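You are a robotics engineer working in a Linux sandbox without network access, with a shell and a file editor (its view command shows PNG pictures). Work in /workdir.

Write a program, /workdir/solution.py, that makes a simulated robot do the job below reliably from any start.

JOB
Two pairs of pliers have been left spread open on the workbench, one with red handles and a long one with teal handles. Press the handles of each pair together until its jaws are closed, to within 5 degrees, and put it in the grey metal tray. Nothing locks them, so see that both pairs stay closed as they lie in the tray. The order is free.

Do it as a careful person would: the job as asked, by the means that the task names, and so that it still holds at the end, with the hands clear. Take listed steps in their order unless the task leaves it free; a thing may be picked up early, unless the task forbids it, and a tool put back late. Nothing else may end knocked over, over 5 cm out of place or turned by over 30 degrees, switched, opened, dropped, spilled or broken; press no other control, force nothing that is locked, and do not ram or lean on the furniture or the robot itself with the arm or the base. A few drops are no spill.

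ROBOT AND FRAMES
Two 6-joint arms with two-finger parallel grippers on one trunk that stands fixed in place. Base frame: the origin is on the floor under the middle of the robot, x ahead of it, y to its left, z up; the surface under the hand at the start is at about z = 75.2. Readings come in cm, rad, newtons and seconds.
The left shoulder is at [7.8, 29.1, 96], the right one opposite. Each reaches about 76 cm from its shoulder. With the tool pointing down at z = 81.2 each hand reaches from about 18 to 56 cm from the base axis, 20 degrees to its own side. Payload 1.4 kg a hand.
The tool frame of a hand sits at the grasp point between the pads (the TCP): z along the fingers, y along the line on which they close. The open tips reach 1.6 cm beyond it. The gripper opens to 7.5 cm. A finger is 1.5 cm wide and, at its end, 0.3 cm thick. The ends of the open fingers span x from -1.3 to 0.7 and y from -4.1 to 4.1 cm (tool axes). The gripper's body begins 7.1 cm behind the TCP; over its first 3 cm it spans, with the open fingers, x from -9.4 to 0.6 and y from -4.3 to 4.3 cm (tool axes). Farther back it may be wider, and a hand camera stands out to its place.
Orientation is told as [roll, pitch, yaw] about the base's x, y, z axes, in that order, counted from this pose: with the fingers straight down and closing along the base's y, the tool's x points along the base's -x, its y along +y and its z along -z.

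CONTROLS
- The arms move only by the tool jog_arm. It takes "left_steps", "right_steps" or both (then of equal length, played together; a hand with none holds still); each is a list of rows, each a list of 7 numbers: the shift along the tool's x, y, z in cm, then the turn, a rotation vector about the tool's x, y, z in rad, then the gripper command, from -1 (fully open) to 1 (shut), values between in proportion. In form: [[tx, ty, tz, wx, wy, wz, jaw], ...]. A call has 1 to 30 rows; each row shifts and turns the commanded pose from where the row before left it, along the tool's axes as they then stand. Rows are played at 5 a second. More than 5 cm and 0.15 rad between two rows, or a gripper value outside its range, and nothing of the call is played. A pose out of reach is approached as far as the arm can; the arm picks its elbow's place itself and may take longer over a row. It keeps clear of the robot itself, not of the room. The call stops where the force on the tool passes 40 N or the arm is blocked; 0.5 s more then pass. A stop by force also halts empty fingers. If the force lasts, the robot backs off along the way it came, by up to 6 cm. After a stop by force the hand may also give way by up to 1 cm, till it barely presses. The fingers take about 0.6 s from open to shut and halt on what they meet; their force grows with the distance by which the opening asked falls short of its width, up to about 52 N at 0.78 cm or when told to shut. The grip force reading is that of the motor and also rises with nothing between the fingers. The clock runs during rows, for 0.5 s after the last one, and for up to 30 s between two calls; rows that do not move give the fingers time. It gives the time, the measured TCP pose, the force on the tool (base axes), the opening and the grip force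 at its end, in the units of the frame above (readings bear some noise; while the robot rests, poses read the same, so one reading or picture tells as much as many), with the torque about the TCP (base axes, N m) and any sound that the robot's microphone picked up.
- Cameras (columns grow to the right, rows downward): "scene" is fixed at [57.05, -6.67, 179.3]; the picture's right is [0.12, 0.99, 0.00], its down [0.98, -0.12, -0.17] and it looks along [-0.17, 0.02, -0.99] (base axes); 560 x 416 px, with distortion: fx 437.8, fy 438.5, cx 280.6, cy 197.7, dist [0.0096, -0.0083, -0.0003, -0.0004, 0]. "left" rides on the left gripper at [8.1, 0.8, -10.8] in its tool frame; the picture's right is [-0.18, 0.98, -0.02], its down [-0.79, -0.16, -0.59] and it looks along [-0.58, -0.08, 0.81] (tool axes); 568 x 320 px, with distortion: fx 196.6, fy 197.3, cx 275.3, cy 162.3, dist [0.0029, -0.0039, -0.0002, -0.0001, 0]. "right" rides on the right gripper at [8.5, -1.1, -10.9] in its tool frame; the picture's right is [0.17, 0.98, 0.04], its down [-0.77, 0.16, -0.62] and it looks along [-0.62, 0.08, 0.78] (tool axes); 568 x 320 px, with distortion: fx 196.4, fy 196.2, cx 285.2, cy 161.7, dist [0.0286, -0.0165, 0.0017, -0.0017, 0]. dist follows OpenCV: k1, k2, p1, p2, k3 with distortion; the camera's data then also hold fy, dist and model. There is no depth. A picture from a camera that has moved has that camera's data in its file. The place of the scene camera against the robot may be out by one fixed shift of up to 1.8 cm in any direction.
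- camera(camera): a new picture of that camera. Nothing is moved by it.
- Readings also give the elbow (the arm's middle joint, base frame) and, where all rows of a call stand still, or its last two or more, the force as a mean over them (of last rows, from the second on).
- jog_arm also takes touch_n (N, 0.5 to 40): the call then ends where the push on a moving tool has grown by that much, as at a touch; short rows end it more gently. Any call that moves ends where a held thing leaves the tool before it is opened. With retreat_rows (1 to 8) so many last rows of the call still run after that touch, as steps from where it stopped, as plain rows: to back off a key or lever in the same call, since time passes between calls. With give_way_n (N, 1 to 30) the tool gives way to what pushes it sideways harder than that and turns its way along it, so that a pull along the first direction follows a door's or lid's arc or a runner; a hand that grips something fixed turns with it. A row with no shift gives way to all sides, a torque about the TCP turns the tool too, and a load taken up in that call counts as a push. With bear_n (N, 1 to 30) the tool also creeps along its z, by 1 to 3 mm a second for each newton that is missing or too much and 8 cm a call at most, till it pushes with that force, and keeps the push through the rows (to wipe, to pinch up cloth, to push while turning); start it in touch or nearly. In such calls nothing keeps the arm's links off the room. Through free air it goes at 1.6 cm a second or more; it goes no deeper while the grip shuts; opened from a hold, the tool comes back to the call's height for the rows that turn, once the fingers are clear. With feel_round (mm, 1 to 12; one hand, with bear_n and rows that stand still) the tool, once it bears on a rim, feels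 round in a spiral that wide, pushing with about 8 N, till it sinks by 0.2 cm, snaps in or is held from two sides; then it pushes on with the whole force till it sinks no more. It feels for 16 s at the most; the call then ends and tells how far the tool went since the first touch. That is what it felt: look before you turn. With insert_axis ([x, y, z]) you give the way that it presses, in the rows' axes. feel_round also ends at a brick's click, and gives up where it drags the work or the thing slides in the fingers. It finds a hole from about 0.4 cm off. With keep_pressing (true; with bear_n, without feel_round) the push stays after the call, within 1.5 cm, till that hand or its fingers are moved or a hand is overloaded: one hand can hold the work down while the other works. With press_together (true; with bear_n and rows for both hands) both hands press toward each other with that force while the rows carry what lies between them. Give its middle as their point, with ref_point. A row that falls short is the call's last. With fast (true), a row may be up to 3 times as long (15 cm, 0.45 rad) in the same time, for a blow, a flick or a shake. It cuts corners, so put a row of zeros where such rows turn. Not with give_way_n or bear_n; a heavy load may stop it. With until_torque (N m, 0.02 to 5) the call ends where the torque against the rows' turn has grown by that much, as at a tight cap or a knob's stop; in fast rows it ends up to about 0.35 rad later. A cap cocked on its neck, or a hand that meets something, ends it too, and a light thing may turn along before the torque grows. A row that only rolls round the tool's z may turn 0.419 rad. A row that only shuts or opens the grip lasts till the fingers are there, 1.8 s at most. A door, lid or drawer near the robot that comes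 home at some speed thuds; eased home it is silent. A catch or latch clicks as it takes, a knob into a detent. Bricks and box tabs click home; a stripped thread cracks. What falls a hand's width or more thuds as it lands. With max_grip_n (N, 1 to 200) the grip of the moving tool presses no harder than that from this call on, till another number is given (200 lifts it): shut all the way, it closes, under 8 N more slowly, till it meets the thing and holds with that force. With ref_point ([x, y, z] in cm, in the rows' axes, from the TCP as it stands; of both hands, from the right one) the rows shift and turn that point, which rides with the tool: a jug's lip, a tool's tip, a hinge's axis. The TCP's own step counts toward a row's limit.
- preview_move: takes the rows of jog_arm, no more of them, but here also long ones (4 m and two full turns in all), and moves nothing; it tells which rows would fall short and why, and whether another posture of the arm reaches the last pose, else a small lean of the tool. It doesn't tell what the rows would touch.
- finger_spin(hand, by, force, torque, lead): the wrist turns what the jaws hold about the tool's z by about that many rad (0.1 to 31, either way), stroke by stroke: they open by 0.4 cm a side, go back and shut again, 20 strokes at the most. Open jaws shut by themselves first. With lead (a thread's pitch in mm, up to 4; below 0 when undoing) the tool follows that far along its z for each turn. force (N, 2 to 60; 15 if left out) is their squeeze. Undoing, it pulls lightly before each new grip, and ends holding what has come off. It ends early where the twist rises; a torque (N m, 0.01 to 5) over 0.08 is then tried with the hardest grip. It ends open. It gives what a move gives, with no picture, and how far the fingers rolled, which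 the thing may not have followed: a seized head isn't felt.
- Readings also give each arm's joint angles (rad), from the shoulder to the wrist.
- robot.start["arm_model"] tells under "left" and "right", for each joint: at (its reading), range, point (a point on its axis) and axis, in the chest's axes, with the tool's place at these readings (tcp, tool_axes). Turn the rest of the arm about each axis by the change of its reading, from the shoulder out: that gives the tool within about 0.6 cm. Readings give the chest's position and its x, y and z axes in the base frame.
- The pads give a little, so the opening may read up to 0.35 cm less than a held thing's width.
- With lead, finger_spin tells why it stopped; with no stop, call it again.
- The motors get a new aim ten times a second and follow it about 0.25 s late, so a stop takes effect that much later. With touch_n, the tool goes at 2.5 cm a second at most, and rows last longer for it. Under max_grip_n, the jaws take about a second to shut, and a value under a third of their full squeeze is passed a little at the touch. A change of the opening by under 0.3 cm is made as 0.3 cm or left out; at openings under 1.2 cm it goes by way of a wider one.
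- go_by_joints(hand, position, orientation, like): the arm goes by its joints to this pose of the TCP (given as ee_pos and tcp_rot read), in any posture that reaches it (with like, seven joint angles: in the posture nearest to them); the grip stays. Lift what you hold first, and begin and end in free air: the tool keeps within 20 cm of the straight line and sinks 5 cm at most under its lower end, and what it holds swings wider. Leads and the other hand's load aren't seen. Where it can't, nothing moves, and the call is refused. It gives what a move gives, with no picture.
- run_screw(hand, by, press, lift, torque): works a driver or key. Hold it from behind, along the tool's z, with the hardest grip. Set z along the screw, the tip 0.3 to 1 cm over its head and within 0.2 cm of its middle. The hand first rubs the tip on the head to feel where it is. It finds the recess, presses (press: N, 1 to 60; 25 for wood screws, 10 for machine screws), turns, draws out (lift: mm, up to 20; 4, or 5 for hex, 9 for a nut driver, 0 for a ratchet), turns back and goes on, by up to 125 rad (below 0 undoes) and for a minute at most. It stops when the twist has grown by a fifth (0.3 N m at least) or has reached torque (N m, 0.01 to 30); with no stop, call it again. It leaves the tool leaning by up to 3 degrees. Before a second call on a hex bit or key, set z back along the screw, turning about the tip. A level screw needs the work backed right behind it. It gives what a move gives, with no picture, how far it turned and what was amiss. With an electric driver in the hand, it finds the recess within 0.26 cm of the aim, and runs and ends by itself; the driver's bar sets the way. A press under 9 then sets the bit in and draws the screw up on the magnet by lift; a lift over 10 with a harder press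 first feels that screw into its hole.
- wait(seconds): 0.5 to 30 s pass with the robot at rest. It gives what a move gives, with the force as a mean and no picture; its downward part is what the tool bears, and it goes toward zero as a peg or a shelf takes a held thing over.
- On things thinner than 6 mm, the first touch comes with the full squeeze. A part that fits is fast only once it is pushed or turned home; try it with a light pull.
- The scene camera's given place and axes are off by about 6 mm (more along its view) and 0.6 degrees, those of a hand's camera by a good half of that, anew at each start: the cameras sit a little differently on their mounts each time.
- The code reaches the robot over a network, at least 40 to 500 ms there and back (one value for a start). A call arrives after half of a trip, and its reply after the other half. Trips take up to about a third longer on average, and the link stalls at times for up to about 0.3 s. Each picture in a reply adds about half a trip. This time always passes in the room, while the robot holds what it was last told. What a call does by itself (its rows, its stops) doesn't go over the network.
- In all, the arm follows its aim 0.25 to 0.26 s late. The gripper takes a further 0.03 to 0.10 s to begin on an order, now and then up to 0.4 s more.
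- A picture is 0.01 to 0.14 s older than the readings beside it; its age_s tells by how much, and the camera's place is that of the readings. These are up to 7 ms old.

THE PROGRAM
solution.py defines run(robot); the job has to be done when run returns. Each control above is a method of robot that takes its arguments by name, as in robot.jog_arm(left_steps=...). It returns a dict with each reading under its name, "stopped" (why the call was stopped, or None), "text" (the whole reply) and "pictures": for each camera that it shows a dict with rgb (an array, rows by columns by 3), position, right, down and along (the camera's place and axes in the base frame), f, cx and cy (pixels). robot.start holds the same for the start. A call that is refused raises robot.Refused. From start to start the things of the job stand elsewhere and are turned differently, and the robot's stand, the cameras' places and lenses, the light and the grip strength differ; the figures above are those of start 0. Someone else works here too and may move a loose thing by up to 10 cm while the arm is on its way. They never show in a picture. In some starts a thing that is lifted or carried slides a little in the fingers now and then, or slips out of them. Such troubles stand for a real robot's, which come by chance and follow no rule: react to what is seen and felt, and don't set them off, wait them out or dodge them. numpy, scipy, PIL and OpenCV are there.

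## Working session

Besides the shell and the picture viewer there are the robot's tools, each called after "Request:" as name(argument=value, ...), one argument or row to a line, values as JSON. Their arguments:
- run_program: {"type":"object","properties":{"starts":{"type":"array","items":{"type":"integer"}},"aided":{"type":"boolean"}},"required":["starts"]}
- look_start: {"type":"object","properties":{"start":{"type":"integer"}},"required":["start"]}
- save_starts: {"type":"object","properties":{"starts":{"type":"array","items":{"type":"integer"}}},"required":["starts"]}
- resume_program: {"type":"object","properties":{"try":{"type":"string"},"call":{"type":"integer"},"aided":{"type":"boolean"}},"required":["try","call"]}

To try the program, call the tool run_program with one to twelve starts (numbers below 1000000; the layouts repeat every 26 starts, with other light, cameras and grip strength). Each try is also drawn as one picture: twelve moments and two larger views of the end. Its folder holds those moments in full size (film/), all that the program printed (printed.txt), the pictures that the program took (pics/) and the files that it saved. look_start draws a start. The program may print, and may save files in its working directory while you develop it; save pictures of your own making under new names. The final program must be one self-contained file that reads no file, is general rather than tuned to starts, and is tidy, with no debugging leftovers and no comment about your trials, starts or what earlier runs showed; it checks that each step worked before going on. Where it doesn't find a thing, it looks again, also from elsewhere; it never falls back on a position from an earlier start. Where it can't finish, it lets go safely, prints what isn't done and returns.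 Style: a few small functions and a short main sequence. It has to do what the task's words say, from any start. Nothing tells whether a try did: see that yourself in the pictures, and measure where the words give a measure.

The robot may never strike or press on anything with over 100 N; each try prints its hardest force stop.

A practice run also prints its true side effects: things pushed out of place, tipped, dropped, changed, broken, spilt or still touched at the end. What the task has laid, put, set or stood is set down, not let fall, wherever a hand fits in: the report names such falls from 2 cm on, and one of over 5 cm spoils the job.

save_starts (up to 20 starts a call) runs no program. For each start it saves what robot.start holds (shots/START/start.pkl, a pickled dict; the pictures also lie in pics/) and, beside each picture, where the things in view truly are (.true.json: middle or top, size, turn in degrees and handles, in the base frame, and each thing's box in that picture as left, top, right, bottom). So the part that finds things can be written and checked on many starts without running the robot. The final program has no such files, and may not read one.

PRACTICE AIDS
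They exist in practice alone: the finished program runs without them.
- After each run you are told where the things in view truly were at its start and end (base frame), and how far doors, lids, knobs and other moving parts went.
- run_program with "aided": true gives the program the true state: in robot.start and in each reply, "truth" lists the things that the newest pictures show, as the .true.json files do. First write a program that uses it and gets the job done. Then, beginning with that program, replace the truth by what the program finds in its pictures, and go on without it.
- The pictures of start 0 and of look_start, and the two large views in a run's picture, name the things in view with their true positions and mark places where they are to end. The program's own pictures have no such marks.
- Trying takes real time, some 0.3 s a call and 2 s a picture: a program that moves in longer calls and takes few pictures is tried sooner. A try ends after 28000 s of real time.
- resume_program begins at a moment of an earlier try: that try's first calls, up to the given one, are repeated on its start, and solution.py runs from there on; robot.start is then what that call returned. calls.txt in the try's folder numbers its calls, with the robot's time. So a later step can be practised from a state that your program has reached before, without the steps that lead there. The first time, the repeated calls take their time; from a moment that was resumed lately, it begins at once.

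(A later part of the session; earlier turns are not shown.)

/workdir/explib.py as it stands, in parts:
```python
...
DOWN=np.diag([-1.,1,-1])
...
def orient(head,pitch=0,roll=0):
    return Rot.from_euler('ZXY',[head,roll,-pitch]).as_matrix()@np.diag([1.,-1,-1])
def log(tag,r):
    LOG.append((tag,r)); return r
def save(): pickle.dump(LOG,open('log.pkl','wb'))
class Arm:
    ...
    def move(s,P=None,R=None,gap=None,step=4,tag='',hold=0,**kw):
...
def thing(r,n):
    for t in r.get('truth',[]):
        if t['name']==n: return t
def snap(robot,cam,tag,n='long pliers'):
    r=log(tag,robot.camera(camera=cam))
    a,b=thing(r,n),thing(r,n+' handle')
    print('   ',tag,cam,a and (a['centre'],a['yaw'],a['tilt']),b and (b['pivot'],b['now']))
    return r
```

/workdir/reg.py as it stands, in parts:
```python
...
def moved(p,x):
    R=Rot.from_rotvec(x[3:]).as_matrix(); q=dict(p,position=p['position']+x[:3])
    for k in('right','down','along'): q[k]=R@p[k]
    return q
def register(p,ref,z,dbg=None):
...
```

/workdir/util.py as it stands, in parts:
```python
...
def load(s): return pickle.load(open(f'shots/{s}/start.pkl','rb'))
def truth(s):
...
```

View /workdir/a.png

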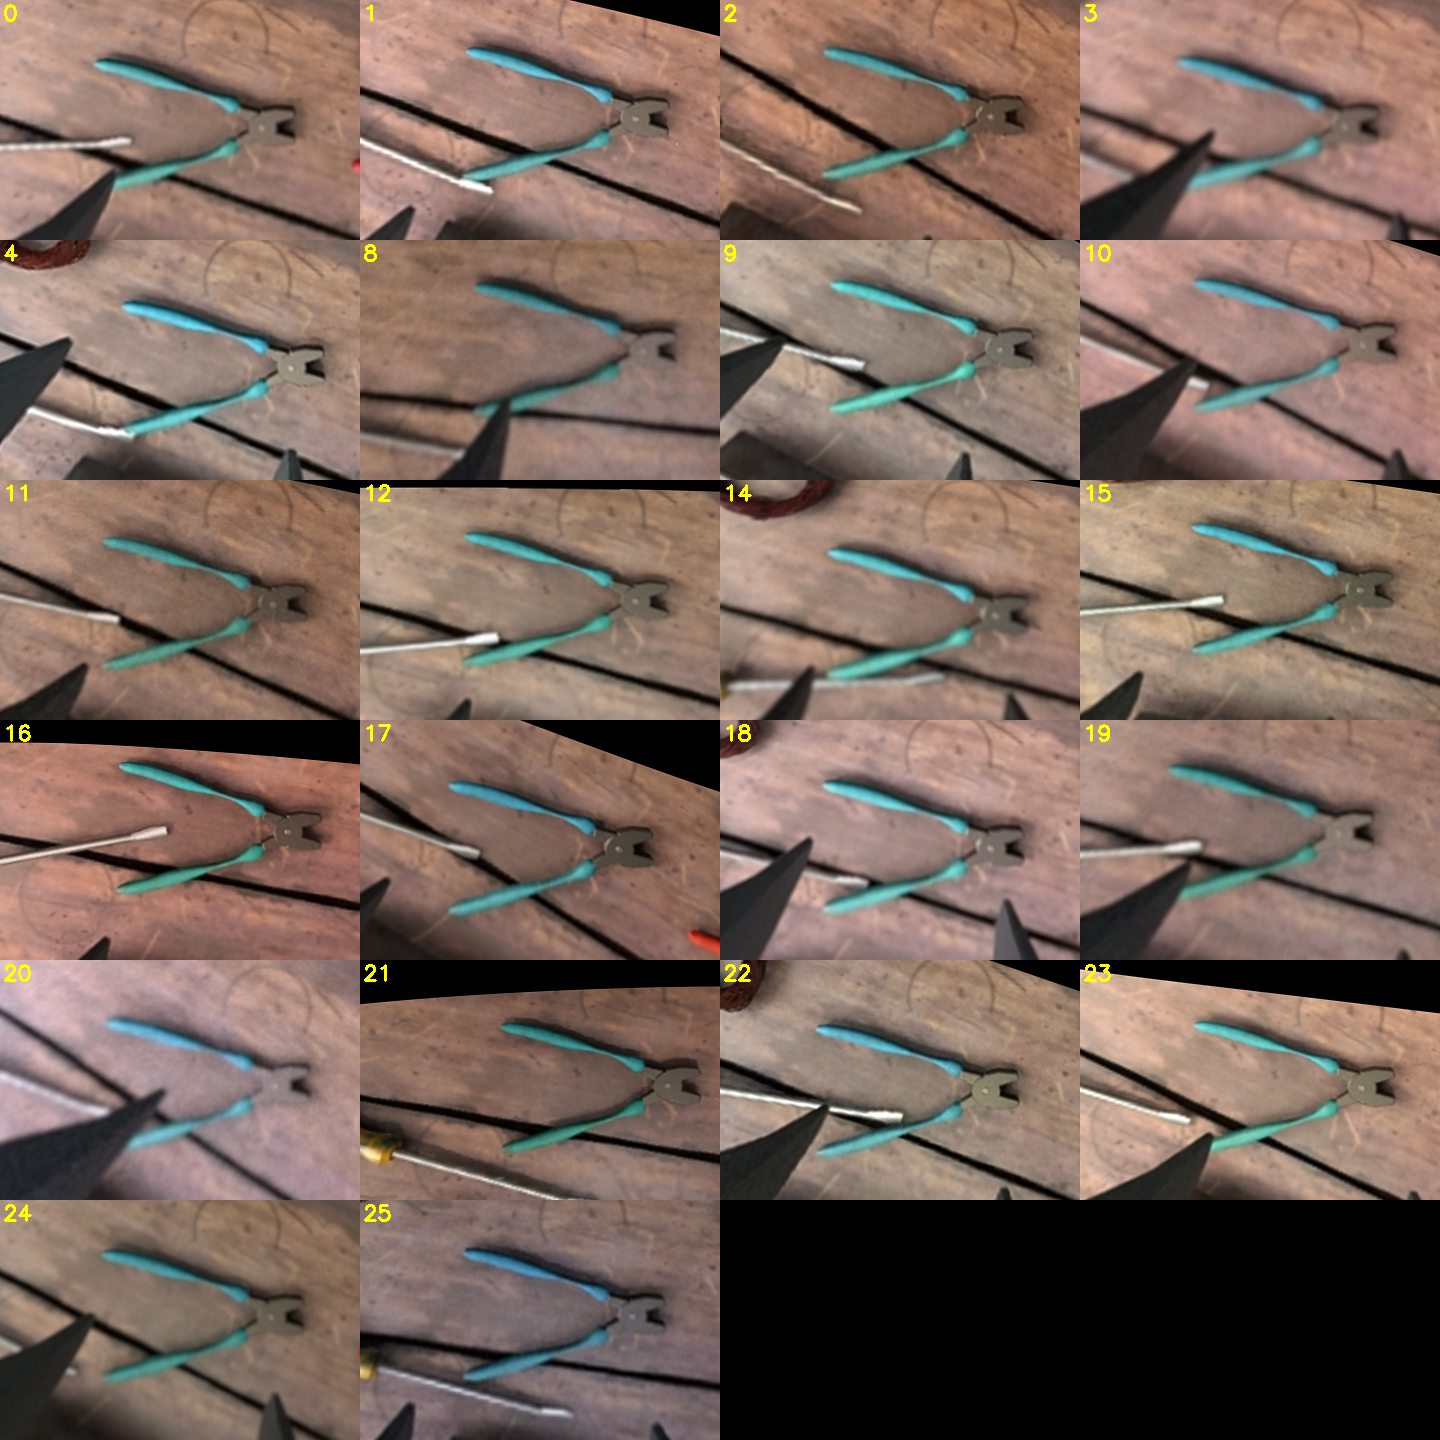

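```bash
cd /workdir; cat > fitmodel.py <<'E'
from reg import *
from scipy.interpolate import PchipInterpolator
def rot(a): return np.array([[np.cos(a),-np.sin(a)],[np.sin(a),np.cos(a)]])
OPEN={'red':[(-3.0,2.1,.7),(-4.5,2.9,.42),(-5.9,3.7,.45),(-7.9,4.65,.6),(-9.9,5.25,.55),(-11.9,5.45,.42)],
'teal':[(-3,2.1,.68),(-4.4,2.8,.4),(-6.4,3.4,.28),(-8.2,4,.45),(-10.8,4.7,.62),(-13.8,5.6,.55),(-16.2,6.05,.4)]}
SH={k:np.c_[np.array(v)[:,:2]@rot(np.radians(16)).T,np.array(v)[:,2]] for k,v in OPEN.items()}
def score(rgb,k):
    r,g,b=np.moveaxis(rgb.astype(np.float32),-1,0)
    return (r-np.maximum(g,b) if k=='red' else (g+b)/2-r)/(r+g+b+150)
def rays(p,uv):
    K=np.array([[p['f'],0,p['cx']],[0,p['fy'],p['cy']],[0,0,1]])
    n=cv2.undistortPoints(np.float64(uv).reshape(-1,1,2),K,np.array(p['dist'])).reshape(-1,2)
    d=n[:,:1]*p['right']+n[:,1:]*p['down']+p['along'];return d/np.linalg.norm(d,axis=1,keepdims=True)
def beads(sh,x,z):
    a=np.linspace(sh[0,0],sh[-1,0],50);b,r=PchipInterpolator(-sh[:,0],sh[:,1:])(-a).T
    C=np.vstack([np.c_[a,s*b]@rot(x[2]-s*x[3]/2).T for s in(1,-1)])+x[:2]
    return np.c_[C,np.full(100,z+.7)],np.r_[r,r]
def resid(sh,x,z,p,D):
    C,r=beads(sh,x,z);C=C-p['position']
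    return (np.sqrt(np.maximum((C*C).sum(1)-(D@C.T)**2,0))-r).min(1)
def outline(p,k,x,z,m):
    s=cv2.resize(score(p['rgb'],k),None,fx=3,fy=3,interpolation=cv2.INTER_CUBIC)
    cs,_=cv2.findContours(np.uint8(s>(.2 if k=='red' else .04)),cv2.RETR_EXTERNAL,cv2.CHAIN_APPROX_NONE)
    uv=(np.vstack([c[::4,0] for c in cs if len(c)>150])-1)/3;D=rays(p,uv)
    return D[resid(SH[k],x,z,p,D)<m]
if __name__=='__main__':
  data=[]
  for s in range(26):
    t=truth(s)
    if t is None: continue
    d=load(s);z=t['long pliers']['foot_top_z'][0]
    for h in('scene','right'):
        p=d['pictures'][h]
        if h!='scene':p=moved(p,register(p,d['pictures']['scene'],z)[0])
        item=[]
        for k,n in(('red','combination pliers'),('teal','long pliers')):
            x0=np.array([*t[n+' handle']['pivot'][:2],np.radians(t[n]['yaw']+16),np.radians(32)])
            try:D=outline(p,k,x0,z,4)
            except: continue
            if len(D)<20: continue
            x=least_squares(lambda x:resid(SH[k],x,z,p,D),x0).x
            e=resid(SH[k],x,z,p,D);C,r=beads(SH[k],x,z);C=C-p['position']
            cov=((np.sqrt(np.maximum((C*C).sum(1)-(D@C.T)**2,0))-r).min(0)<.3).mean()
            if cov>.99 and e.std()<.16:item.append([k,x,D,x0])
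        if len(item)==2:data.append((s,h,p,z,item))
  for it in range(6):
    for i,k in enumerate(('red','teal')):
        sh=SH[k]
        def mk(v):
            o=sh.copy();o[:,1:]+=v[2:].reshape(-1,2);o[0,0]+=v[0];o[-1,0]+=v[1];return o
        v=least_squares(lambda v:np.concatenate([resid(mk(v),I[i][1],z,p,I[i][2]) for s,h,p,z,I in data]),np.zeros(2+2*len(sh)),loss='soft_l1',f_scale=.1,max_nfev=8).x
        SH[k]=mk(v)
        for s,h,p,z,I in data:
            I[i][1]=np.r_[least_squares(lambda x:resid(SH[k],np.r_[x,np.radians(32)],z,p,I[i][2]),I[i][1][:3],loss='soft_l1',f_scale=.1).x,np.radians(32)]
  print(SH)
  for s,h,p,z,I in data:
    f=lambda v:np.concatenate([resid(SH[I[i][0]],v[4*i:4*i+4],z+v[8],p,I[i][2]) for i in(0,1)])
    o=least_squares(f,np.r_[I[0][1],I[1][1],0],loss='soft_l1',f_scale=.1);v=o.x
    T=np.linalg.norm(I[0][3][:2]-I[1][3][:2])
    print(s,h,'dz %.2f'%v[8],'open',np.degrees(v[[3,7]]),'scale raw %.3f fitted %.3f'%(np.linalg.norm(I[0][1][:2]-I[1][1][:2])/T,np.linalg.norm(v[:2]-v[4:6])/T),'res %.3f %.3f'%(o.fun.mean(),o.fun.std()))
E
python3 fitmodel.py
```

```text
{'red': array([[ -3.34,   1.23,   0.74],
       [ -5.13,   1.58,   0.44],
       [ -6.69,   1.9 ,   0.49],
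       [ -8.88,   2.19,   0.67],
       [-10.96,   2.23,   0.63],
       [-12.9 ,   1.96,   0.48]]), 'teal': array([[ -3.47,   1.2 ,   0.75],
       [ -5.  ,   1.42,   0.46],
       [ -7.09,   1.56,   0.24],
       [ -8.98,   1.57,   0.47],
       [-11.68,   1.56,   0.72],
       [-14.81,   1.58,   0.65],
       [-17.21,   1.41,   0.49]])}
0 scene dz -0.40 open [31.65 31.72] scale raw 0.990 fitted 0.994 res 0.016 0.078
1 scene dz 0.30 open [32.19 32.28] scale raw 1.004 fitted 1.002 res 0.007 0.056
1 right dz 0.45 open [31.71 32.04] scale raw 1.007 fitted 0.997 res -0.002 0.073
2 right dz 0.42 open [31.27 31.37] scale raw 0.997 fitted 0.987 res 0.003 0.107
3 right dz -0.18 open [31.52 32.  ] scale raw 1.005 fitted 1.012 res -0.004 0.105
4 scene dz -0.27 open [32.16 32.23] scale raw 0.994 fitted 0.998 res 0.001 0.062
4 right dz 0.30 open [31.87 31.63] scale raw 0.997 fitted 0.987 res 0.035 0.080
8 scene dz -0.44 open [31.53 32.27] scale raw 0.994 fitted 1.002 res -0.012 0.066
9 scene dz -0.58 open [32.24 32.35] scale raw 1.000 fitted 1.007 res 0.004 0.072
9 right dz 0.09 open [31.63 32.02] scale raw 1.004 fitted 1.003 res -0.007 0.109
10 right dz -0.38 open [33.25 32.46] scale raw 1.012 fitted 1.020 res -0.044 0.098
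11 scene dz 0.10 open [32.04 31.92] scale raw 1.000 fitted 0.999 res 0.012 0.071
11 right dz -0.09 open [32.3  32.17] scale raw 1.004 fitted 1.007 res -0.024 0.081
12 scene dz 1.16 open [31.48 31.62] scale raw 1.010 fitted 0.996 res 0.019 0.061
12 right dz 0.35 open [31.65 32.02] scale raw 1.004 fitted 0.996 res 0.002 0.068
15 right dz -0.27 open [31.46 31.83] scale raw 0.990 fitted 0.998 res 0.004 0.072
16 right dz 0.42 open [31.62 31.61] scale raw 1.004 fitted 0.990 res 0.005 0.102
17 scene dz -1.60 open [32.61 32.35] scale raw 1.003 fitted 1.020 res -0.028 0.069
17 right dz 0.20 open [31.63 31.9 ] scale raw 1.002 fitted 0.997 res 0.009 0.082
18 scene dz -0.06 open [32.15 31.88] scale raw 0.995 fitted 0.995 res -0.027 0.136
18 right dz -0.55 open [32.71 32.22] scale raw 0.999 fitted 1.014 res -0.025 0.113
19 scene dz 1.68 open [31.67 31.95] scale raw 1.011 fitted 0.998 res 0.012 0.061
19 right dz 0.28 open [31.95 32.12] scale raw 1.013 fitted 1.007 res -0.004 0.077
20 scene dz 0.57 open [31.97 31.77] scale raw 1.002 fitted 0.997 res 0.025 0.068
21 right dz -0.23 open [32.53 31.76] scale raw 0.997 fitted 1.000 res -0.002 0.064
22 scene dz 0.84 open [31.39 31.59] scale raw 0.994 fitted 0.987 res 0.033 0.074
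22 right dz -0.18 open [32.04 32.11] scale raw 0.994 fitted 0.999 res -0.021 0.070
24 right dz -0.25 open [32.24 32.11] scale raw 0.998 fitted 1.005 res -0.010 0.072
25 scene dz 0.17 open [31.58 31.74] scale raw 0.996 fitted 0.995 res 0.034 0.083
25 right dz 0.07 open [31.61 31.96] scale raw 1.000 fitted 1.000 res -0.014 0.107
```

```bash
cd /workdir; cat > core.py <<'E'
import cv2
import numpy as np
from scipy.interpolate import PchipInterpolator
from scipy.optimize import least_squares
from scipy.spatial.transform import Rotation as Rot

BENCH = 75.2
TIP = 1.6
UP = np.array([0.0, 0.0, 1.0])
SHAPES = {
    "red": [(3.34, 1.23, .74), (5.13, 1.58, .44), (6.69, 1.9, .49), (8.88, 2.19, .67), (10.96, 2.23, .63), (12.9, 1.96, .48)],
    "teal": [(3.47, 1.2, .75), (5.0, 1.42, .46), (7.09, 1.56, .24), (8.98, 1.57, .47), (11.68, 1.56, .72), (14.81, 1.58, .65), (17.21, 1.41, .49)]}

def turn(a):
    return np.array([[np.cos(a), -np.sin(a)], [np.sin(a), np.cos(a)]])

def project(pic, points):
    d = points - pic["position"]
    z = np.maximum(d @ pic["along"], 1e-3)
    x, y = d @ pic["right"] / z, d @ pic["down"] / z
    k1, k2, p1, p2, _ = pic["dist"]
    r = np.minimum(x * x + y * y, 3.0)
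    g = 1 + k1 * r + k2 * r * r
    return np.stack([pic["f"] * (x * g + 2 * p1 * x * y + p2 * (r + 2 * x * x)) + pic["cx"],
                     pic["fy"] * (y * g + p1 * (r + 2 * y * y) + 2 * p2 * x * y) + pic["cy"]], -1)

def rays(pic, pixels):
    lens = np.array([[pic["f"], 0, pic["cx"]], [0, pic["fy"], pic["cy"]], [0, 0, 1]])
    n = cv2.undistortPoints(np.float64(pixels).reshape(-1, 1, 2), lens, np.array(pic["dist"]))[:, 0]
    d = n[:, :1] * pic["right"] + n[:, 1:] * pic["down"] + pic["along"]
    return d / np.linalg.norm(d, axis=1, keepdims=True)

def top_view(pic, centre, half, cell, height=0.0):
    steps = np.arange(-half, half, cell)
    grid = np.stack(np.broadcast_arrays(centre[0] + steps[:, None], centre[1] + steps, BENCH + height), -1)
    uv = np.float32(np.clip(project(pic, grid), -9, 9999))
    seen = (uv > 1).all(-1) & (uv < np.array(pic["rgb"].shape[1::-1]) - 2).all(-1)
    return cv2.remap(pic["rgb"], uv, None, cv2.INTER_LINEAR, borderMode=cv2.BORDER_REPLICATE), grid, seen

def grain(rgb):
    g = np.log(np.float32(rgb).mean(2) + 25)
    band = cv2.GaussianBlur(g, (0, 0), 1.2) - cv2.GaussianBlur(g, (0, 0), 4)
    return band / np.sqrt(cv2.GaussianBlur(band * band, (0, 0), 5) + 1e-4)

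def corrected(pic, tcp, error):
    rot = Rot.from_rotvec(error[3:]).as_matrix()
    return dict(pic, position=tcp + error[:3] + rot @ (pic["position"] - tcp), **{k: rot @ pic[k] for k in ("right", "down", "along")})

def grain_matches(pic, scene, reach, cell=0.15, half=16):
    centre = pic["position"] + 10 * pic["along"]
    own, grid, seen = top_view(pic, centre, 30, cell)
    ref, _, known = top_view(scene, centre, 30, cell)
    own, ref, wide, pairs = grain(own), grain(ref), half + reach, []
    for i in range(wide, len(own) - wide, 12):
        for j in range(wide, len(own) - wide, 12):
            patch = np.s_[i - half:i + half + 1, j - half:j + half + 1]
            if not (seen[patch].all() and known[patch].all()):
                continue
            m = cv2.matchTemplate(ref[i - wide:i + wide + 1, j - wide:j + wide + 1], own[patch], cv2.TM_CCOEFF_NORMED)
            u, v = np.unravel_index(m.argmax(), m.shape)
            if m[u, v] > 0.5 and 0 < min(u, v) and max(u, v) < 2 * reach:
                du, dv = [(a - c) / (2 * (a + c) - 4 * b - 1e-6) for a, b, c in (m[u - 1:u + 2, v], m[u, v - 1:v + 2])]
                pairs.append((grid[i, j], grid[i, j] + cell * np.array([u + du - reach, v + dv - reach, 0])))
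    pairs = np.reshape(pairs, (-1, 2, 3))
    return project(pic, pairs[:, 0]), pairs[:, 1]

def pose_error(pic, scene, tcp, error):
    for reach, scales in ((36, (10, 4, 2)), (10, (2, 1)), (4, (1,))):
        pixels, points = grain_matches(corrected(pic, tcp, error), scene, reach)
        if len(points) < 12:
            return None
        for scale in scales:
            fit = least_squares(lambda e: (project(corrected(pic, tcp, e), points) - pixels).ravel(), error, loss="cauchy", f_scale=scale, x_scale=[1, 1, 1, .05, .05, .05])
            error = fit.x
    agreeing = (np.linalg.norm(fit.fun.reshape(-1, 2), axis=1) < 2).sum()
    return error if agreeing >= 30 and abs(error[:3]).max() < 6 and abs(error[3:]).max() < 0.2 else None

def tint(rgb, colour):
    r, g, b = np.moveaxis(np.float32(rgb), -1, 0)
    return (r - np.maximum(g, b) if colour == "red" else (g + b) / 2 - r) / (r + g + b + 150)

def _profile(shape):
    shape = np.array(shape)
    back = np.linspace(shape[0, 0], shape[-1, 0], 45)
    return np.c_[-back, PchipInterpolator(shape[:, 0], shape[:, 1:])(back)]
PROFILES = {k: _profile(v) for k, v in SHAPES.items()}

def beads(colour, pose):
    p = PROFILES[colour]
    xy = np.vstack([p[:, :2] * [1, s] @ turn(pose[2] - s * pose[3] / 2).T for s in (1, -1)]) + pose[:2]
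    return np.c_[xy, np.full(len(xy), BENCH + 0.7)], np.tile(p[:, 2], 2)

def fit_pliers(pic, colour, pose):
    shade = cv2.resize(tint(pic["rgb"], colour), None, fx=3, fy=3, interpolation=cv2.INTER_CUBIC)
    balls, radii = beads(colour, pose)
    view, grid, seen = top_view(pic, balls.mean(0), 12, 0.2, 0.7)
    away = (np.linalg.norm(grid[seen][:, None] - balls[::3], axis=2) - radii[::3]).min(1)
    near = tint(view, colour)[seen][away < 2]
    level = np.mean(np.percentile(near, [45, 95]))
    contours, _ = cv2.findContours(np.uint8(shade > level), cv2.RETR_LIST, cv2.CHAIN_APPROX_NONE)
    edge = rays(pic, (np.vstack([c[::4, 0] for c in contours if len(c) > 60]) - 1) / 3)

    def gaps(p):
        d = beads(colour, p)[0] - pic["position"]
        return np.sqrt(np.maximum((d * d).sum(1) - (edge @ d.T) ** 2, 0)) - radii
    edge = edge[gaps(pose).min(1) < 1.5]
    for scale in (0.5, 0.12):
        pose = least_squares(lambda p: gaps(p).min(1), pose, loss="cauchy", f_scale=scale, x_scale=[1, 1, .1, .1]).x
    g = gaps(pose)
    return pose, (abs(g.min(1)) < 0.2).mean(), (g.min(0) < 0.25).mean()
E
cat explib.py core.py > solution.py; cat >> solution.py <<'E'
class H(Arm):
    e=np.zeros(6)
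    def look(s,tag,n):
        p=snap(s.robot,s.name,tag,n)['pictures'][s.name]
        e=pose_error(p,s.scene,s.P,s.e)
        if e is None: print('no reg')
        else: s.e=e
        print('      e',s.e[:3],np.degrees(s.e[3:]),'tip h',round(s.P[2]+s.e[2]-BENCH-TIP,2))
        return corrected(p,s.P,s.e)
    def go(s,P,R,n=1,**kw):
        R=Rot.from_rotvec(-s.e[3:]).as_matrix()@R;P=P-s.e[:3]
        r=s.move(P,R,**kw)
        for k in range(n-1):
            if np.linalg.norm((P-s.P))>.25: r=s.move(s.cP+P-s.P,R,**kw)
        return r
def at(pose,back,h): return np.r_[pose[:2]+turn(pose[2])@[-back,0],BENCH+TIP+h]
def grip(A,c,n,pose,back,flip,gap,force):
    o=.3 if flip else -.3
    for h in (6,2.5):
        A.go(at(pose,back+o,h),orient(pose[2]+flip*np.pi),gap=gap,tag='above')
        pose,a,b=fit_pliers(A.look('above',n),c,pose);print('      fit',pose[:2],np.degrees(pose[2:]),a,b)
    A.go(at(pose,back+o,2.2),orient(pose[2]+flip*np.pi),n=3,tag='trim')
    A.move(A.cP-UP*3,step=.4,tag='down')
    pose,a,b=fit_pliers(A.look('down',n),c,pose);print('      fit',pose[:2],np.degrees(pose[2:]),a,b)
    A.move(gap=0,max_grip_n=force,tag='squeeze')
    A.move(gap=0,hold=2,tag='squeeze')
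    pose[3]=0
    pose,a,b=fit_pliers(A.look('squeezed',n),c,pose);print('      fit',pose[:2],np.degrees(pose[2:]),a,b,'TCP in pliers',turn(pose[2]).T@((A.P+A.e[:3])[:2]-pose[:2]))
    return pose
def run(robot):
  try:
    log('start',robot.start)
    L,A=H(robot,'left'),H(robot,'right')
    L.move([24,44,98],tag='parkL');A.move([24,-44,98],tag='parkR')
    r=snap(robot,'scene','map');L.scene=A.scene=r['pictures']['scene']
    for B,c,n,flip,backs in((A,'teal','long pliers',1,(5,6,7,8)),(L,'red','combination pliers',0,(3.5,4.5,5.5))):
        pose=np.array([*thing(r,n+' handle')['pivot'][:2],np.radians(thing(r,n)['yaw']+16),.56])
        for k in range(2):pose=fit_pliers(B.scene,c,pose)[0]
        pose=grip(B,c,n,pose,3.3,flip,7.5,15)
        for back in backs:
            B.move(gap=6.5,tag='open');B.move(B.cP+4*UP,tag='up')
            print('=== back',back)
            pose=grip(B,c,n,pose,back,flip,6.5,200)
            B.move(B.cP+2*UP,step=.5,tag='lift');B.look('lift',n)
            B.move(B.cP+2*UP,step=.5,hold=10,tag='lift');B.look('lift',n)
            B.move(hold=10,max_grip_n=15,tag='weak');B.look('weak',n)
            B.move(B.cP-4*UP,step=.5,tag='lower')
        B.move(gap=6.5,tag='open');B.move(B.cP+12*UP,tag='up')
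        B.move([24,44 if B is L else -44,98],DOWN,tag='park')
  finally: save()
E
```

```text
(no output)
```

Request:
run_program(
  starts=[25],
  aided=true,
)

```text
start 25: the program ran to its end; ended at 223 s after 172 calls; force stops 0; side effects: none; picture: runs/004_start25/film.png
truly, at the start (base frame, cm): combination pliers handle middle [42.8, 14.2, 75.0], turned to 32.0 degrees (shut 0.0, open 32.0); combination pliers middle [38.6, 13.4, 75.0], turned 82.0 degrees; copper scrap tray top [66.1, -9.4, 74.5], turned 80.0 degrees; long pliers handle middle [40.1, -12.6, 75.0], turned to 32.0 degrees (shut 0.0, open 32.0); long pliers middle [35.3, -13.8, 75.0], turned 79.0 degrees; long screwdriver middle [44.9, -27.3, 75.3], turned 78.0 degrees; tied copper hank middle [23.3, -39.9, 75.5], turned 63.0 degrees; tied copper hank middle [61.5, 22.8, 75.5], turned 53.0 degrees; bent washer's raised half middle [57.6, 31.7, 74.5], turned to 0.0 degrees (shut 0.0, open 30.0); bent washer middle [57.6, 33.1, 74.5], turned 92.0 degrees
truly, at the end (base frame, cm): combination pliers handle middle [40.3, 13.9, 75.0], turned to 0.0 degrees (shut 0.0, open 32.0); combination pliers middle [38.5, 13.5, 75.0], turned 99.0 degrees; copper scrap tray top [66.1, -9.4, 74.5], turned 80.0 degrees; long pliers handle middle [39.0, -13.3, 75.0], turned to 0.0 degrees (shut 0.0, open 32.0); long pliers middle [37.8, -13.9, 75.0], turned 88.0 degrees; tied copper hank middle [23.3, -39.9, 75.5], turned 63.0 degrees; long screwdriver middle [44.9, -27.3, 75.3], turned 78.0 degrees; steel hammer middle [52.2, 41.5, 75.8], turned 79.0 degrees; scrap scale tare button middle [59.8, -43.9, 76.2], slid to -0.0 (shut 0.0, open 0.2); bent washer middle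 [57.6, 33.1, 74.5], turned 92.0 degrees; bent washer's raised half middle [57.6, 31.7, 74.5], turned to 0.0 degrees (shut 0.0, open 30.0)
truly, parts that move: combination pliers handle turns from 0 (shut) to 32 (open) degrees: 32 at the start, -0 to 32 on the way, 0 at the end; long pliers handle turns from 0 (shut) to 32 (open) degrees: 32 at the start, -0 to 32 on the way, 0 at the end; bent washer's raised half turns from 0 (shut) to 30 (open) degrees: 0 at the start, 0 to 0 on the way, 0 at the end; scrap scale tare button slides from 0 (shut) to 2 (open) mm: -0 at the start, -0 to -0 on the way, -0 at the end
.55] [-0.74 -0.47  0.11] F [0.8, 1.0, 1.7] gap 6.46 0.0 None []
    above left ([38.9, 13.8, 75.0], 101.0, 0) ([38.8, 18.5, 75.0], 0.0)
      e [-0.54 -1.82 -0.06] [-4.38 -2.11 -0.09] tip h 3.17
      fit [38.18 17.16] [101.07  -0.44] 0.9895104895104895 1.0
trim 197.5 cmd [39.71 13.87 79.06] err [-0.   -0.46  0.38] [-0.62 -0.14 -0.01] F [-0.5, 0.8, 0.4] gap 6.46 0.1 None []
trim 198.3 cmd [39.72 14.33 78.68] err [-0.17 -0.61  0.36] [-0.57 -0.13  0.16] F [1.4, -3.2, 1.4] gap 6.46 0.1 None []
down 200.6 cmd [39.72 14.33 75.68] err [ 0.14 -0.52  0.62] [-0.67 -0.21  0.27] F [0.6, -1.3, 1.4] gap 6.46 0.2 None []
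    down left ([38.9, 13.8, 75.0], 101.0, 0) ([38.8, 18.5, 75.0], 0.0)
      e [-0.6  -1.93 -0.02] [-4.35 -2.13 -0.33] tip h -0.52
      fit [38.18 17.1 ] [101.17  -0.31] 0.9773462783171522 1.0
squeeze 202.7 cmd [39.72 14.33 75.68] err [ 0.27 -0.51  0.62] [-0.74 -0.46 -0.04] F [1.8, 0.7, 2.9] gap 4.3 57.0 None []
squeeze 204.0 cmd [39.72 14.33 75.68] err [ 0.27 -0.51  0.62] [-0.74 -0.46 -0.04] F [0.8, -0.5, 2.9] gap 4.3 56.9 None []
    squeezed left ([38.8, 13.8, 75.0], 100.0, 0) ([38.7, 18.5, 75.0], -0.0)
      e [-0.58 -1.92 -0.02] [-4.33 -2.13 -0.33] tip h -0.52
      fit [38.1  17.16] [100.57  -0.34] 0.8469055374592834 1.0 TCP in pliers [-5.4  -0.32]
lift 206.7 cmd [39.72 14.33 77.68] err [-0.44 -0.08 -0.77] [ 0.29  1.14 -0.04] F [0.3, -0.2, -4.0] gap 4.0 50.4 None []
    lift left ([38.2, 13.9, 75.1], 99.0, 4) ([38.2, 18.6, 75.1], -0.0)
      e [-0.53 -1.92 -0.15] [-4.39 -2.19 -0.24] tip h -0.04
lift 210.9 cmd [39.72 14.33 79.68] err [-0.55  0.1  -1.22] [ 0.51  1.53 -0.12] F [-0.2, -1.0, -5.2] gap 3.99 50.8 None []
    lift left ([38.0, 13.9, 76.7], 99.0, 3) ([38.0, 18.7, 76.6], -0.0)
      e [-0.55 -2.03 -0.17] [-4.41 -2.22 -0.27] tip h 1.49
weak 214.3 cmd [39.72 14.33 79.68] err [-0.52  0.03 -1.1 ] [ 0.25  1.36 -0.02] F [1.0, -0.7, -4.7] gap 4.0 18.0 None []
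    weak left ([38.1, 13.8, 76.5], 98.0, 11) ([38.2, 18.4, 75.7], -0.0)
      e [-0.58 -2.01 -0.17] [-4.39 -2.2  -0.28] tip h 1.61
lower 217.3 cmd [39.72 14.33 75.68] err [-0.08 -0.33  1.2 ] [-0.32  0.38 -0.09] F [-1.3, 1.0, 4.5] gap 3.99 16.6 None []
open 218.3 cmd [39.72 14.33 75.68] err [ 0.12 -0.37  0.59] [-0.38 -0.21 -0.14] F [-3.1, 0.9, 3.0] gap 6.5 0.0 None []
up 219.8 cmd [39.72 14.33 87.68] err [-0.29  0.04 -0.52] [ 0.33  0.97 -0.16] F [0.0, 1.0, -2.5] gap 6.5 0.2 None []
park 222.5 cmd [24. 44. 98.] err [-0.06 -0.12  0.25] [ 0.63  0.17 -0.  ] F [-0.6, 0.3, 0.0] gap 6.5 0.0 None []
```

```bash
cd /workdir; grep -E "===|^ +(lift|weak|squeezed) |TCP in|^weak|^lift|^down|^squeeze" runs/004_start25/printed.txt | sed -E 's/cmd \[[^]]*\]//; s/(err \[[^]]*\]) \[[^]]*\]/\1/; s/None \[\]//' | uniq -w 4 | cut -c1-150;  grep -A1 "^    down" runs/004_start25/printed.txt | grep tip
```

```text
down 13.9  err [0.13 0.17 1.16] F [-1.8, 0.4, 4.6] gap 7.5 0.0 
squeeze 18.1  err [-0.02  0.14  1.13] F [-2.4, -0.4, 5.3] gap 3.87 16.4 
    squeezed right ([37.3, -13.4, 75.0], 90.0, 0) ([37.7, -6.2, 75.0], -0.0)
=== back 5
down 28.9  err [0.15 0.1  1.19] F [-4.2, -1.9, 5.7] gap 6.46 0.0 
squeeze 31.0  err [-0.01  0.1   1.18] F [-0.4, -0.9, 6.4] gap 3.74 56.8 
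    squeezed right ([37.4, -13.4, 75.0], 90.0, 0) ([37.7, -6.2, 75.0], -0.0)
lift 34.5  err [-0.07  0.01 -0.71] F [6.2, 4.4, -5.0] gap 3.74 56.6 
    lift right ([37.4, -13.4, 75.0], 90.0, 0) ([37.7, -6.3, 75.0], -0.0)
lift 38.6  err [-0.58 -0.14 -1.3 ] F [0.0, 0.4, -5.4] gap 3.74 57.0 
    lift right ([36.8, -13.5, 76.4], 90.0, 2) ([37.1, -6.4, 76.3], -0.0)
weak 42.0  err [-0.61 -0.09 -1.3 ] F [0.9, 0.9, -5.9] gap 3.76 16.7 
    weak right ([36.8, -13.5, 76.1], 90.0, 7) ([37.2, -6.4, 76.9], -0.0)
=== back 6
down 54.9  err [0.07 0.29 1.01] F [-0.6, -0.5, 4.6] gap 6.46 0.0 
squeeze 57.1  err [0.06 0.25 1.02] F [-1.2, -1.2, 4.4] gap 3.69 56.9 
    squeezed right ([37.9, -13.3, 75.0], 87.0, 0) ([38.6, -6.2, 75.0], -0.0)
lift 60.6  err [-0.26  0.09 -0.84] F [0.8, 0.6, -6.2] gap 3.69 57.0 
    lift right ([37.6, -13.5, 75.1], 87.0, 1) ([38.4, -6.4, 75.0], -0.0)
lift 64.7  err [-0.76 -0.23 -1.22] F [0.2, -0.4, -6.7] gap 3.69 57.1 
    lift right ([37.1, -13.8, 76.7], 87.0, 2) ([37.8, -6.7, 76.5], -0.0)
weak 68.1  err [-0.73 -0.16 -1.13] F [0.8, 0.7, -4.8] gap 3.74 17.0 
    weak right ([37.1, -13.7, 76.4], 87.0, 9) ([37.9, -6.7, 77.4], -0.0)
=== back 7
down 80.0  err [-0.06  0.28  1.32] F [-1.5, -0.7, 6.3] gap 6.53 0.1 
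squeeze 82.1  err [-0.06  0.23  1.32] F [-3.2, 0.5, 4.6] gap 3.55 57.3 
    squeezed right ([37.8, -13.5, 75.0], 87.0, 0) ([38.5, -6.4, 75.0], -0.0)
lift 85.6  err [-0.14  0.21 -0.6 ] F [3.0, 1.2, -4.3] gap 3.55 57.6 
    lift right ([37.8, -13.5, 75.0], 87.0, 0) ([38.5, -6.4, 75.0], -0.0)
lift 89.7  err [-0.95 -0.2  -1.16] F [-0.8, 0.1, -5.6] gap 3.54 56.6 
    lift right ([37.0, -14.0, 76.4], 87.0, 2) ([37.7, -6.9, 76.2], -0.0)
weak 93.1  err [-0.98 -0.18 -1.16] F [-0.6, -0.8, -6.8] gap 3.58 19.6 
    weak right ([37.0, -14.0, 76.4], 87.0, 2) ([37.7, -6.9, 76.2], -0.0)
=== back 8
down 105.1  err [0.01 0.24 1.21] F [-3.6, -0.6, 6.5] gap 6.48 0.2 
squeeze 106.8  err [0.02 0.28 1.22] F [-2.8, -1.2, 5.5] gap 3.74 56.9 
    squeezed right ([37.9, -13.7, 75.0], 89.0, 0) ([38.4, -6.6, 75.0], -0.0)
lift 110.3  err [-0.42 -0.05 -0.62] F [-0.1, -0.3, -4.0] gap 3.74 56.6 
    lift right ([37.5, -14.0, 75.1], 88.0, 1) ([38.0, -6.9, 75.0], -0.0)
lift 114.4  err [-0.77 -0.31 -1.09] F [-0.9, 0.6, -5.9] gap 3.74 56.9 
    lift right ([37.1, -14.3, 76.6], 88.0, 2) ([37.6, -7.2, 76.3], -0.0)
weak 117.8  err [-0.55 -0.22 -0.85] F [-0.2, 0.6, -4.9] gap 3.78 17.5 
    weak right ([37.3, -14.2, 76.6], 88.0, 9) ([37.8, -7.2, 75.5], -0.0)
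down 135.2  err [ 0.05 -0.35  0.52] F [-1.7, -0.1, 2.8] gap 7.5 0.1 
squeeze 139.2  err [ 0.1  -0.33  0.51] F [-0.6, -0.4, 2.0] gap 4.0 13.5 
    squeezed left ([39.9, 13.8, 75.0], 101.0, 0) ([39.8, 18.6, 75.0], -0.0)
=== back 3.5
down 150.0  err [ 0.18 -0.08  0.58] F [0.3, -0.7, 1.0] gap 6.51 0.0 
squeeze 151.8  err [ 0.06 -0.02  0.54] F [-2.8, 1.9, 1.9] gap 3.85 57.6 
    squeezed left ([39.6, 13.8, 75.0], 101.0, 0) ([39.5, 18.5, 75.0], -0.0)
lift 155.3  err [-0.65  0.31 -1.17] F [2.5, -0.1, -5.2] gap 3.85 56.5 
    lift left ([38.9, 14.1, 75.2], 101.0, 2) ([38.7, 18.9, 75.2], -0.0)
lift 159.5  err [-0.72  0.31 -1.17] F [1.4, 0.2, -5.9] gap 3.85 57.2 
    lift left ([38.8, 14.1, 77.2], 101.0, 2) ([38.7, 18.9, 77.2], -0.0)
weak 162.9  err [-0.71  0.33 -1.17] F [2.0, -0.8, -5.3] gap 3.89 19.3 
    weak left ([38.8, 14.1, 77.2], 101.0, 2) ([38.7, 18.9, 77.2], -0.0)
=== back 4.5
down 175.4  err [ 0.07 -0.16  0.65] F [-0.4, 1.2, 2.4] gap 6.5 0.2 
squeeze 177.5  err [ 0.21 -0.12  0.59] F [-0.5, 0.1, 1.3] gap 3.92 57.1 
    squeezed left ([39.2, 13.8, 75.0], 101.0, 0) ([39.1, 18.6, 75.0], -0.0)
lift 181.0  err [-0.52  0.36 -1.13] F [0.8, -0.2, -4.2] gap 3.92 56.9 
    lift left ([38.5, 14.2, 75.2], 101.0, 2) ([38.4, 19.0, 75.2], -0.0)
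lift 185.2  err [-0.61  0.4  -1.23] F [0.0, 0.0, -4.7] gap 3.92 57.5 
    lift left ([38.4, 14.3, 77.1], 101.0, 2) ([38.3, 19.0, 77.1], -0.0)
weak 188.6  err [-0.57  0.3  -1.11] F [0.5, 0.5, -5.0] gap 3.96 17.3 
    weak left ([38.5, 14.2, 77.2], 101.0, 2) ([38.3, 18.9, 77.2], -0.0)
=== back 5.5
down 200.6  err [ 0.14 -0.52  0.62] F [0.6, -1.3, 1.4] gap 6.46 0.2 
squeeze 202.7  err [ 0.27 -0.51  0.62] F [1.8, 0.7, 2.9] gap 4.3 57.0 
    squeezed left ([38.8, 13.8, 75.0], 100.0, 0) ([38.7, 18.5, 75.0], -0.0)
lift 206.7  err [-0.44 -0.08 -0.77] F [0.3, -0.2, -4.0] gap 4.0 50.4 
    lift left ([38.2, 13.9, 75.1], 99.0, 4) ([38.2, 18.6, 75.1], -0.0)
lift 210.9  err [-0.55  0.1  -1.22] F [-0.2, -1.0, -5.2] gap 3.99 50.8 
    lift left ([38.0, 13.9, 76.7], 99.0, 3) ([38.0, 18.7, 76.6], -0.0)
weak 214.3  err [-0.52  0.03 -1.1 ] F [1.0, -0.7, -4.7] gap 4.0 18.0 
    weak left ([38.1, 13.8, 76.5], 98.0, 11) ([38.2, 18.4, 75.7], -0.0)
      e [-0.7  -0.15  1.1 ] [-0.92 -3.75  0.19] tip h -0.03
      e [-0.63 -0.16  1.14] [-1.11 -3.81  0.24] tip h 0.02
      e [-0.64 -0.2   1.11] [-1.09 -3.61  0.17] tip h -0.02
      e [-0.68 -0.07  1.06] [-1.17 -3.58  0.28] tip h -0.06
      e [-0.68 -0.08  1.02] [-1.26 -3.35  0.25] tip h -0.13
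      e [-0.63 -1.91 -0.03] [-4.51 -2.34 -0.25] tip h -0.58
      e [-0.55 -1.85 -0.02] [-4.26 -2.43 -0.33] tip h -0.54
      e [-0.52 -1.8  -0.01] [-4.38 -2.25 -0.14] tip h -0.47
      e [-0.6  -1.93 -0.02] [-4.35 -2.13 -0.33] tip h -0.52
```

```bash
cd /workdir; cp solution.py exp2.py; cat explib.py > solution.py; cat >> solution.py <<'E'
def run(robot):
  try:
    log('start',robot.start)
    L,A=Arm(robot,'left'),Arm(robot,'right')
    L.move([18,50,100],tag='parkL');A.move([18,-50,100],tag='parkR')
    r=snap(robot,'scene','map')
  finally: save()
E
```

```text
(no output)
```

Request:
run_program(
  starts=[28,29,31,32,33,39],
  aided=true,
)

```text
start 28: the program ran to its end; ended at 5 s after 3 calls; force stops 0; side effects: none; picture: runs/005_start28/film.png
truly, at the start (base frame, cm): combination pliers handle middle [36.3, 9.2, 74.8], turned to 32.0 degrees (shut 0.0, open 32.0); combination pliers middle [32.3, 7.7, 74.8], turned 92.0 degrees; copper scrap tray top [64.3, -9.3, 74.3], turned 97.0 degrees; long pliers handle middle [38.0, -15.5, 74.8], turned to 32.0 degrees (shut 0.0, open 32.0); long pliers middle [34.3, -18.9, 74.8], turned 107.0 degrees; steel hammer middle [38.0, 29.0, 75.4], turned 98.0 degrees; tied copper hank middle [24.2, -43.8, 75.1], turned 124.0 degrees; long screwdriver middle [49.6, -33.8, 75.1], turned 94.0 degrees; bearing housing middle [41.1, 67.8, 77.9], turned 134.0 degrees; bent washer middle [47.2, 25.3, 74.3], turned 89.0 degrees; bent washer's raised half middle [47.1, 23.9, 74.3], turned to 0.0 degrees (shut 0.0, open 30.0); copper scrap tray middle [64.3, -9.3, 76.8], turned 97.0 degrees; small stator middle [62.5, 54.4, 81.9], turned 111.0 degrees; tied copper hank middle [55.8,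 20.1, 75.1], turned 89.0 degrees
truly, at the end (base frame, cm): combination pliers handle middle [36.3, 9.2, 74.8], turned to 32.0 degrees (shut 0.0, open 32.0); combination pliers middle [32.3, 7.7, 74.8], turned 92.0 degrees; copper scrap tray top [64.3, -9.3, 74.3], turned 97.0 degrees; long pliers handle middle [38.0, -15.5, 74.8], turned to 32.0 degrees (shut 0.0, open 32.0); long pliers middle [34.3, -18.9, 74.8], turned 107.0 degrees; tied copper hank middle [24.2, -43.8, 75.1], turned 124.0 degrees; steel hammer middle [38.0, 29.0, 75.4], turned 98.0 degrees; bearing housing middle [41.1, 67.8, 77.9], turned 134.0 degrees; long screwdriver middle [49.6, -33.8, 75.1], turned 94.0 degrees
truly, parts that move: combination pliers handle turns from 0 (shut) to 32 (open) degrees: 32 at the start, 32 to 32 on the way, 32 at the end; long pliers handle turns from 0 (shut) to 32 (open) degrees: 32 at the start, 32 to 32 on the way, 32 at the end; bent washer's raised half turns from 0 (shut) to 30 (open) degrees: 0 at the start, 0 to 0 on the way, 0 at the end
parkL 1.5 cmd [ 18.  50. 100.] err [ 0.15  0.24 -0.07] [-0.    0.4   0.11] F [2.9, 1.2, 2.9] gap 7.49 0.0 None []
parkR 4.1 cmd [ 18. -50. 100.] err [-0.18  0.17  0.34] [-0.57  0.35 -0.06] F [-2.4, 4.7, -3.7] gap 7.49 0.1 None []
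    map scene ([34.3, -18.9, 74.8], 107.0, 0) ([32.5, -12.0, 74.7], 32.0)

start 29: the program ran to its end; ended at 5 s after 3 calls; force stops 0; side effects: none; picture: runs/005_start29/film.png
truly, at the start (base frame, cm): combination pliers handle middle [36.2, 25.2, 75.8], turned to 32.0 degrees (shut 0.0, open 32.0); combination pliers middle [33.1, 22.4, 75.8], turned 114.0 degrees; copper scrap tray top [64.9, 3.3, 75.4], turned 95.0 degrees; long pliers handle middle [38.4, -3.5, 75.8], turned to 32.0 degrees (shut 0.0, open 32.0); long pliers middle [34.3, -6.2, 75.8], turned 99.0 degrees; bent washer's raised half middle [46.8, 34.9, 75.3], turned to 0.0 degrees (shut 0.0, open 30.0); bent washer middle [46.8, 36.2, 75.3], turned 91.0 degrees; steel hammer middle [36.3, 42.5, 76.6], turned 103.0 degrees; tied copper hank middle [32.4, -36.2, 76.3], turned 84.0 degrees; long screwdriver middle [47.7, -26.9, 76.1], turned 91.0 degrees; tied copper hank middle [63.8, 32.6, 76.3], turned 144.0 degrees; copper scrap tray middle [64.9, 3.3, 78.1], turned 95.0 degrees
truly, at the end (base frame, cm): combination pliers handle middle [36.2, 25.2, 75.8], turned to 32.0 degrees (shut 0.0, open 32.0); combination pliers middle [33.1, 22.4, 75.8], turned 114.0 degrees; copper scrap tray top [64.9, 3.3, 75.4], turned 95.0 degrees; long pliers handle middle [38.4, -3.5, 75.8], turned to 32.0 degrees (shut 0.0, open 32.0); long pliers middle [34.3, -6.2, 75.8], turned 99.0 degrees; steel hammer middle [36.3, 42.5, 76.6], turned 103.0 degrees; tied copper hank middle [32.4, -36.2, 76.3], turned 84.0 degrees; bent washer middle [46.8, 36.2, 75.3], turned 91.0 degrees; bent washer's raised half middle [46.8, 34.9, 75.3], turned to 0.0 degrees (shut 0.0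, open 30.0); long screwdriver middle [47.7, -26.9, 76.1], turned 91.0 degrees
truly, parts that move: combination pliers handle turns from 0 (shut) to 32 (open) degrees: 32 at the start, 32 to 32 on the way, 32 at the end; long pliers handle turns from 0 (shut) to 32 (open) degrees: 32 at the start, 32 to 32 on the way, 32 at the end; bent washer's raised half turns from 0 (shut) to 30 (open) degrees: 0 at the start, 0 to 0 on the way, 0 at the end
parkL 2.0 cmd [ 18.  50. 100.] err [ 0.06 -0.22  0.23] [0.63 0.34 0.12] F [-0.4, -1.5, 0.5] gap 7.5 0.2 None []
parkR 4.9 cmd [ 18. -50. 100.] err [-0.36  0.04 -0.19] [-0.29  0.34 -0.23] F [-2.0, 4.1, -2.8] gap 7.5 0.1 None []
    map scene ([34.3, -6.2, 75.8], 99.0, 0) ([33.5, 0.9, 75.8], 32.0)

start 31: the program ran to its end; ended at 7 s after 3 calls; force stops 0; side effects: none; picture: runs/005_start31/film.png
truly, at the start (base frame, cm): 
truly, at the end (base frame, cm): 
parkL 2.8 cmd [ 18.  50. 100.] err [-0.14 -0.08  0.02] [0.4  0.23 0.23] F [-2.5, -2.7, -1.6] gap 7.5 0.0 None []
parkR 5.8 cmd [ 18. -50. 100.] err [-0.16  0.09 -0.06] [-0.46  0.28 -0.17] F [-2.1, 3.5, -2.8] gap 7.5 0.0 None []
    map scene None None

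start 32: the program ran to its end; ended at 6 s after 3 calls; force stops 0; side effects: none; picture: runs/005_start32/film.png
truly, at the start (base frame, cm): 
truly, at the end (base frame, cm): 
parkL 2.8 cmd [ 18.  50. 100.] err [-0.14 -0.06  0.1 ] [0.4  0.4  0.29] F [-2.9, -3.5, -3.3] gap 7.5 0.1 None []
parkR 5.3 cmd [ 18. -50. 100.] err [-0.02 -0.13 -0.11] [-0.57  0.17  0.05] F [-1.2, 2.7, -3.2] gap 7.5 0.1 None []
    map scene None None

start 33: the program ran to its end; ended at 6 s after 3 calls; force stops 0; side effects: none; picture: runs/005_start33/film.png
truly, at the start (base frame, cm): 
truly, at the end (base frame, cm): combination pliers handle middle [41.9, 15.5, 74.8], turned to 32.0 degrees (shut 0.0, open 32.0); combination pliers middle [37.6, 15.5, 74.8], turned 71.0 degrees; copper scrap tray top [65.3, -5.0, 74.3], turned 96.0 degrees; long pliers handle middle [38.4, -10.8, 74.8], turned to 32.0 degrees (shut 0.0, open 32.0); long pliers middle [33.9, -12.8, 74.8], turned 89.0 degrees; tied copper hank middle [24.0, -38.1, 75.2], turned 59.0 degrees; long screwdriver middle [48.4, -29.9, 75.0], turned 87.0 degrees; scrap scale tare button middle [54.7, -41.7, 76.0], slid to -0.0 (shut 0.0, open 0.2)
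truly, parts that move: combination pliers handle turns from 0 (shut) to 32 (open) degrees: 32 at the start, 32 to 32 on the way, 32 at the end; long pliers handle turns from 0 (shut) to 32 (open) degrees: 32 at the start, 32 to 32 on the way, 32 at the end; scrap scale tare button slides from 0 (shut) to 2 (open) mm: -0 at the start, -0 to -0 on the way, -0 at the end
parkL 2.7 cmd [ 18.  50. 100.] err [-0.38  0.08  0.07] [0.52 0.29 0.11] F [-1.2, -3.4, -1.8] gap 7.52 0.1 None []
parkR 5.7 cmd [ 18. -50. 100.] err [-0.14  0.09 -0.11] [-0.63  0.51 -0.22] F [-1.7, 3.0, -2.8] gap 7.52 0.0 None []
    map scene ([33.9, -12.8, 74.8], 89.0, 0) ([34.4, -5.6, 74.7], 32.0)

start 39: the program ran to its end; ended at 4 s after 3 calls; force stops 0; side effects: none; picture: runs/005_start39/film.png
truly, at the start (base frame, cm): 
truly, at the end (base frame, cm): 
parkL 1.2 cmd [ 18.  50. 100.] err [-0.04  0.24  0.15] [0.11 0.52 0.23] F [1.5, 2.2, 2.6] gap 7.49 0.1 None []
parkR 3.9 cmd [ 18. -50. 100.] err [-0.12 -0.12 -0.25] [-0.57  0.29 -0.11] F [-1.3, 2.8, -2.0] gap 7.49 0.1 None []
    map scene None None
```

Request:
save_starts(
  starts=[26,27,30,34,35,36,37,38,40,41,42,43,44,45,46,47,48,49,50,51],
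)

```text
shots/26: start.pkl, pics/000_scene.true.json, pics/000_right.true.json, pics/000_left.true.json
shots/27: start.pkl, pics/000_scene.true.json, pics/000_right.true.json, pics/000_left.true.json
shots/30: start.pkl, pics/000_scene.true.json, pics/000_right.true.json, pics/000_left.true.json
shots/34: start.pkl, pics/000_scene.true.json, pics/000_right.true.json, pics/000_left.true.json
shots/35: start.pkl, pics/000_scene.true.json, pics/000_right.true.json, pics/000_left.true.json
shots/36: start.pkl, pics/000_scene.true.json, pics/000_right.true.json, pics/000_left.true.json
shots/37: start.pkl, pics/000_scene.true.json, pics/000_right.true.json, pics/000_left.true.json
shots/38: start.pkl, pics/000_scene.true.json, pics/000_right.true.json, pics/000_left.true.json
shots/40: start.pkl, pics/000_scene.true.json, pics/000_right.true.json, pics/000_left.true.json
shots/41: start.pkl, pics/000_scene.true.json, pics/000_right.true.json, pics/000_left.true.json
shots/42: start.pkl, pics/000_scene.true.json, pics/000_right.true.json, pics/000_left.true.json
shots/43: start.pkl, pics/000_scene.true.json, pics/000_right.true.json, pics/000_left.true.json
shots/44: start.pkl, pics/000_scene.true.json, pics/000_right.true.json, pics/000_left.true.json
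shots/45: start.pkl, pics/000_scene.true.json, pics/000_right.true.json, pics/000_left.true.json
shots/46: start.pkl, pics/000_scene.true.json, pics/000_right.true.json, pics/000_left.true.json
shots/47: start.pkl, pics/000_scene.true.json, pics/000_right.true.json, pics/000_left.true.json
shots/48: start.pkl, pics/000_scene.true.json, pics/000_right.true.json, pics/000_left.true.json
shots/49: start.pkl, 
shots/50: start.pkl, pics/000_scene.true.json, pics/000_right.true.json, pics/000_left.true.json
shots/51: start.pkl, pics/000_scene.true.json, pics/000_right.true.json, pics/000_left.true.json
```

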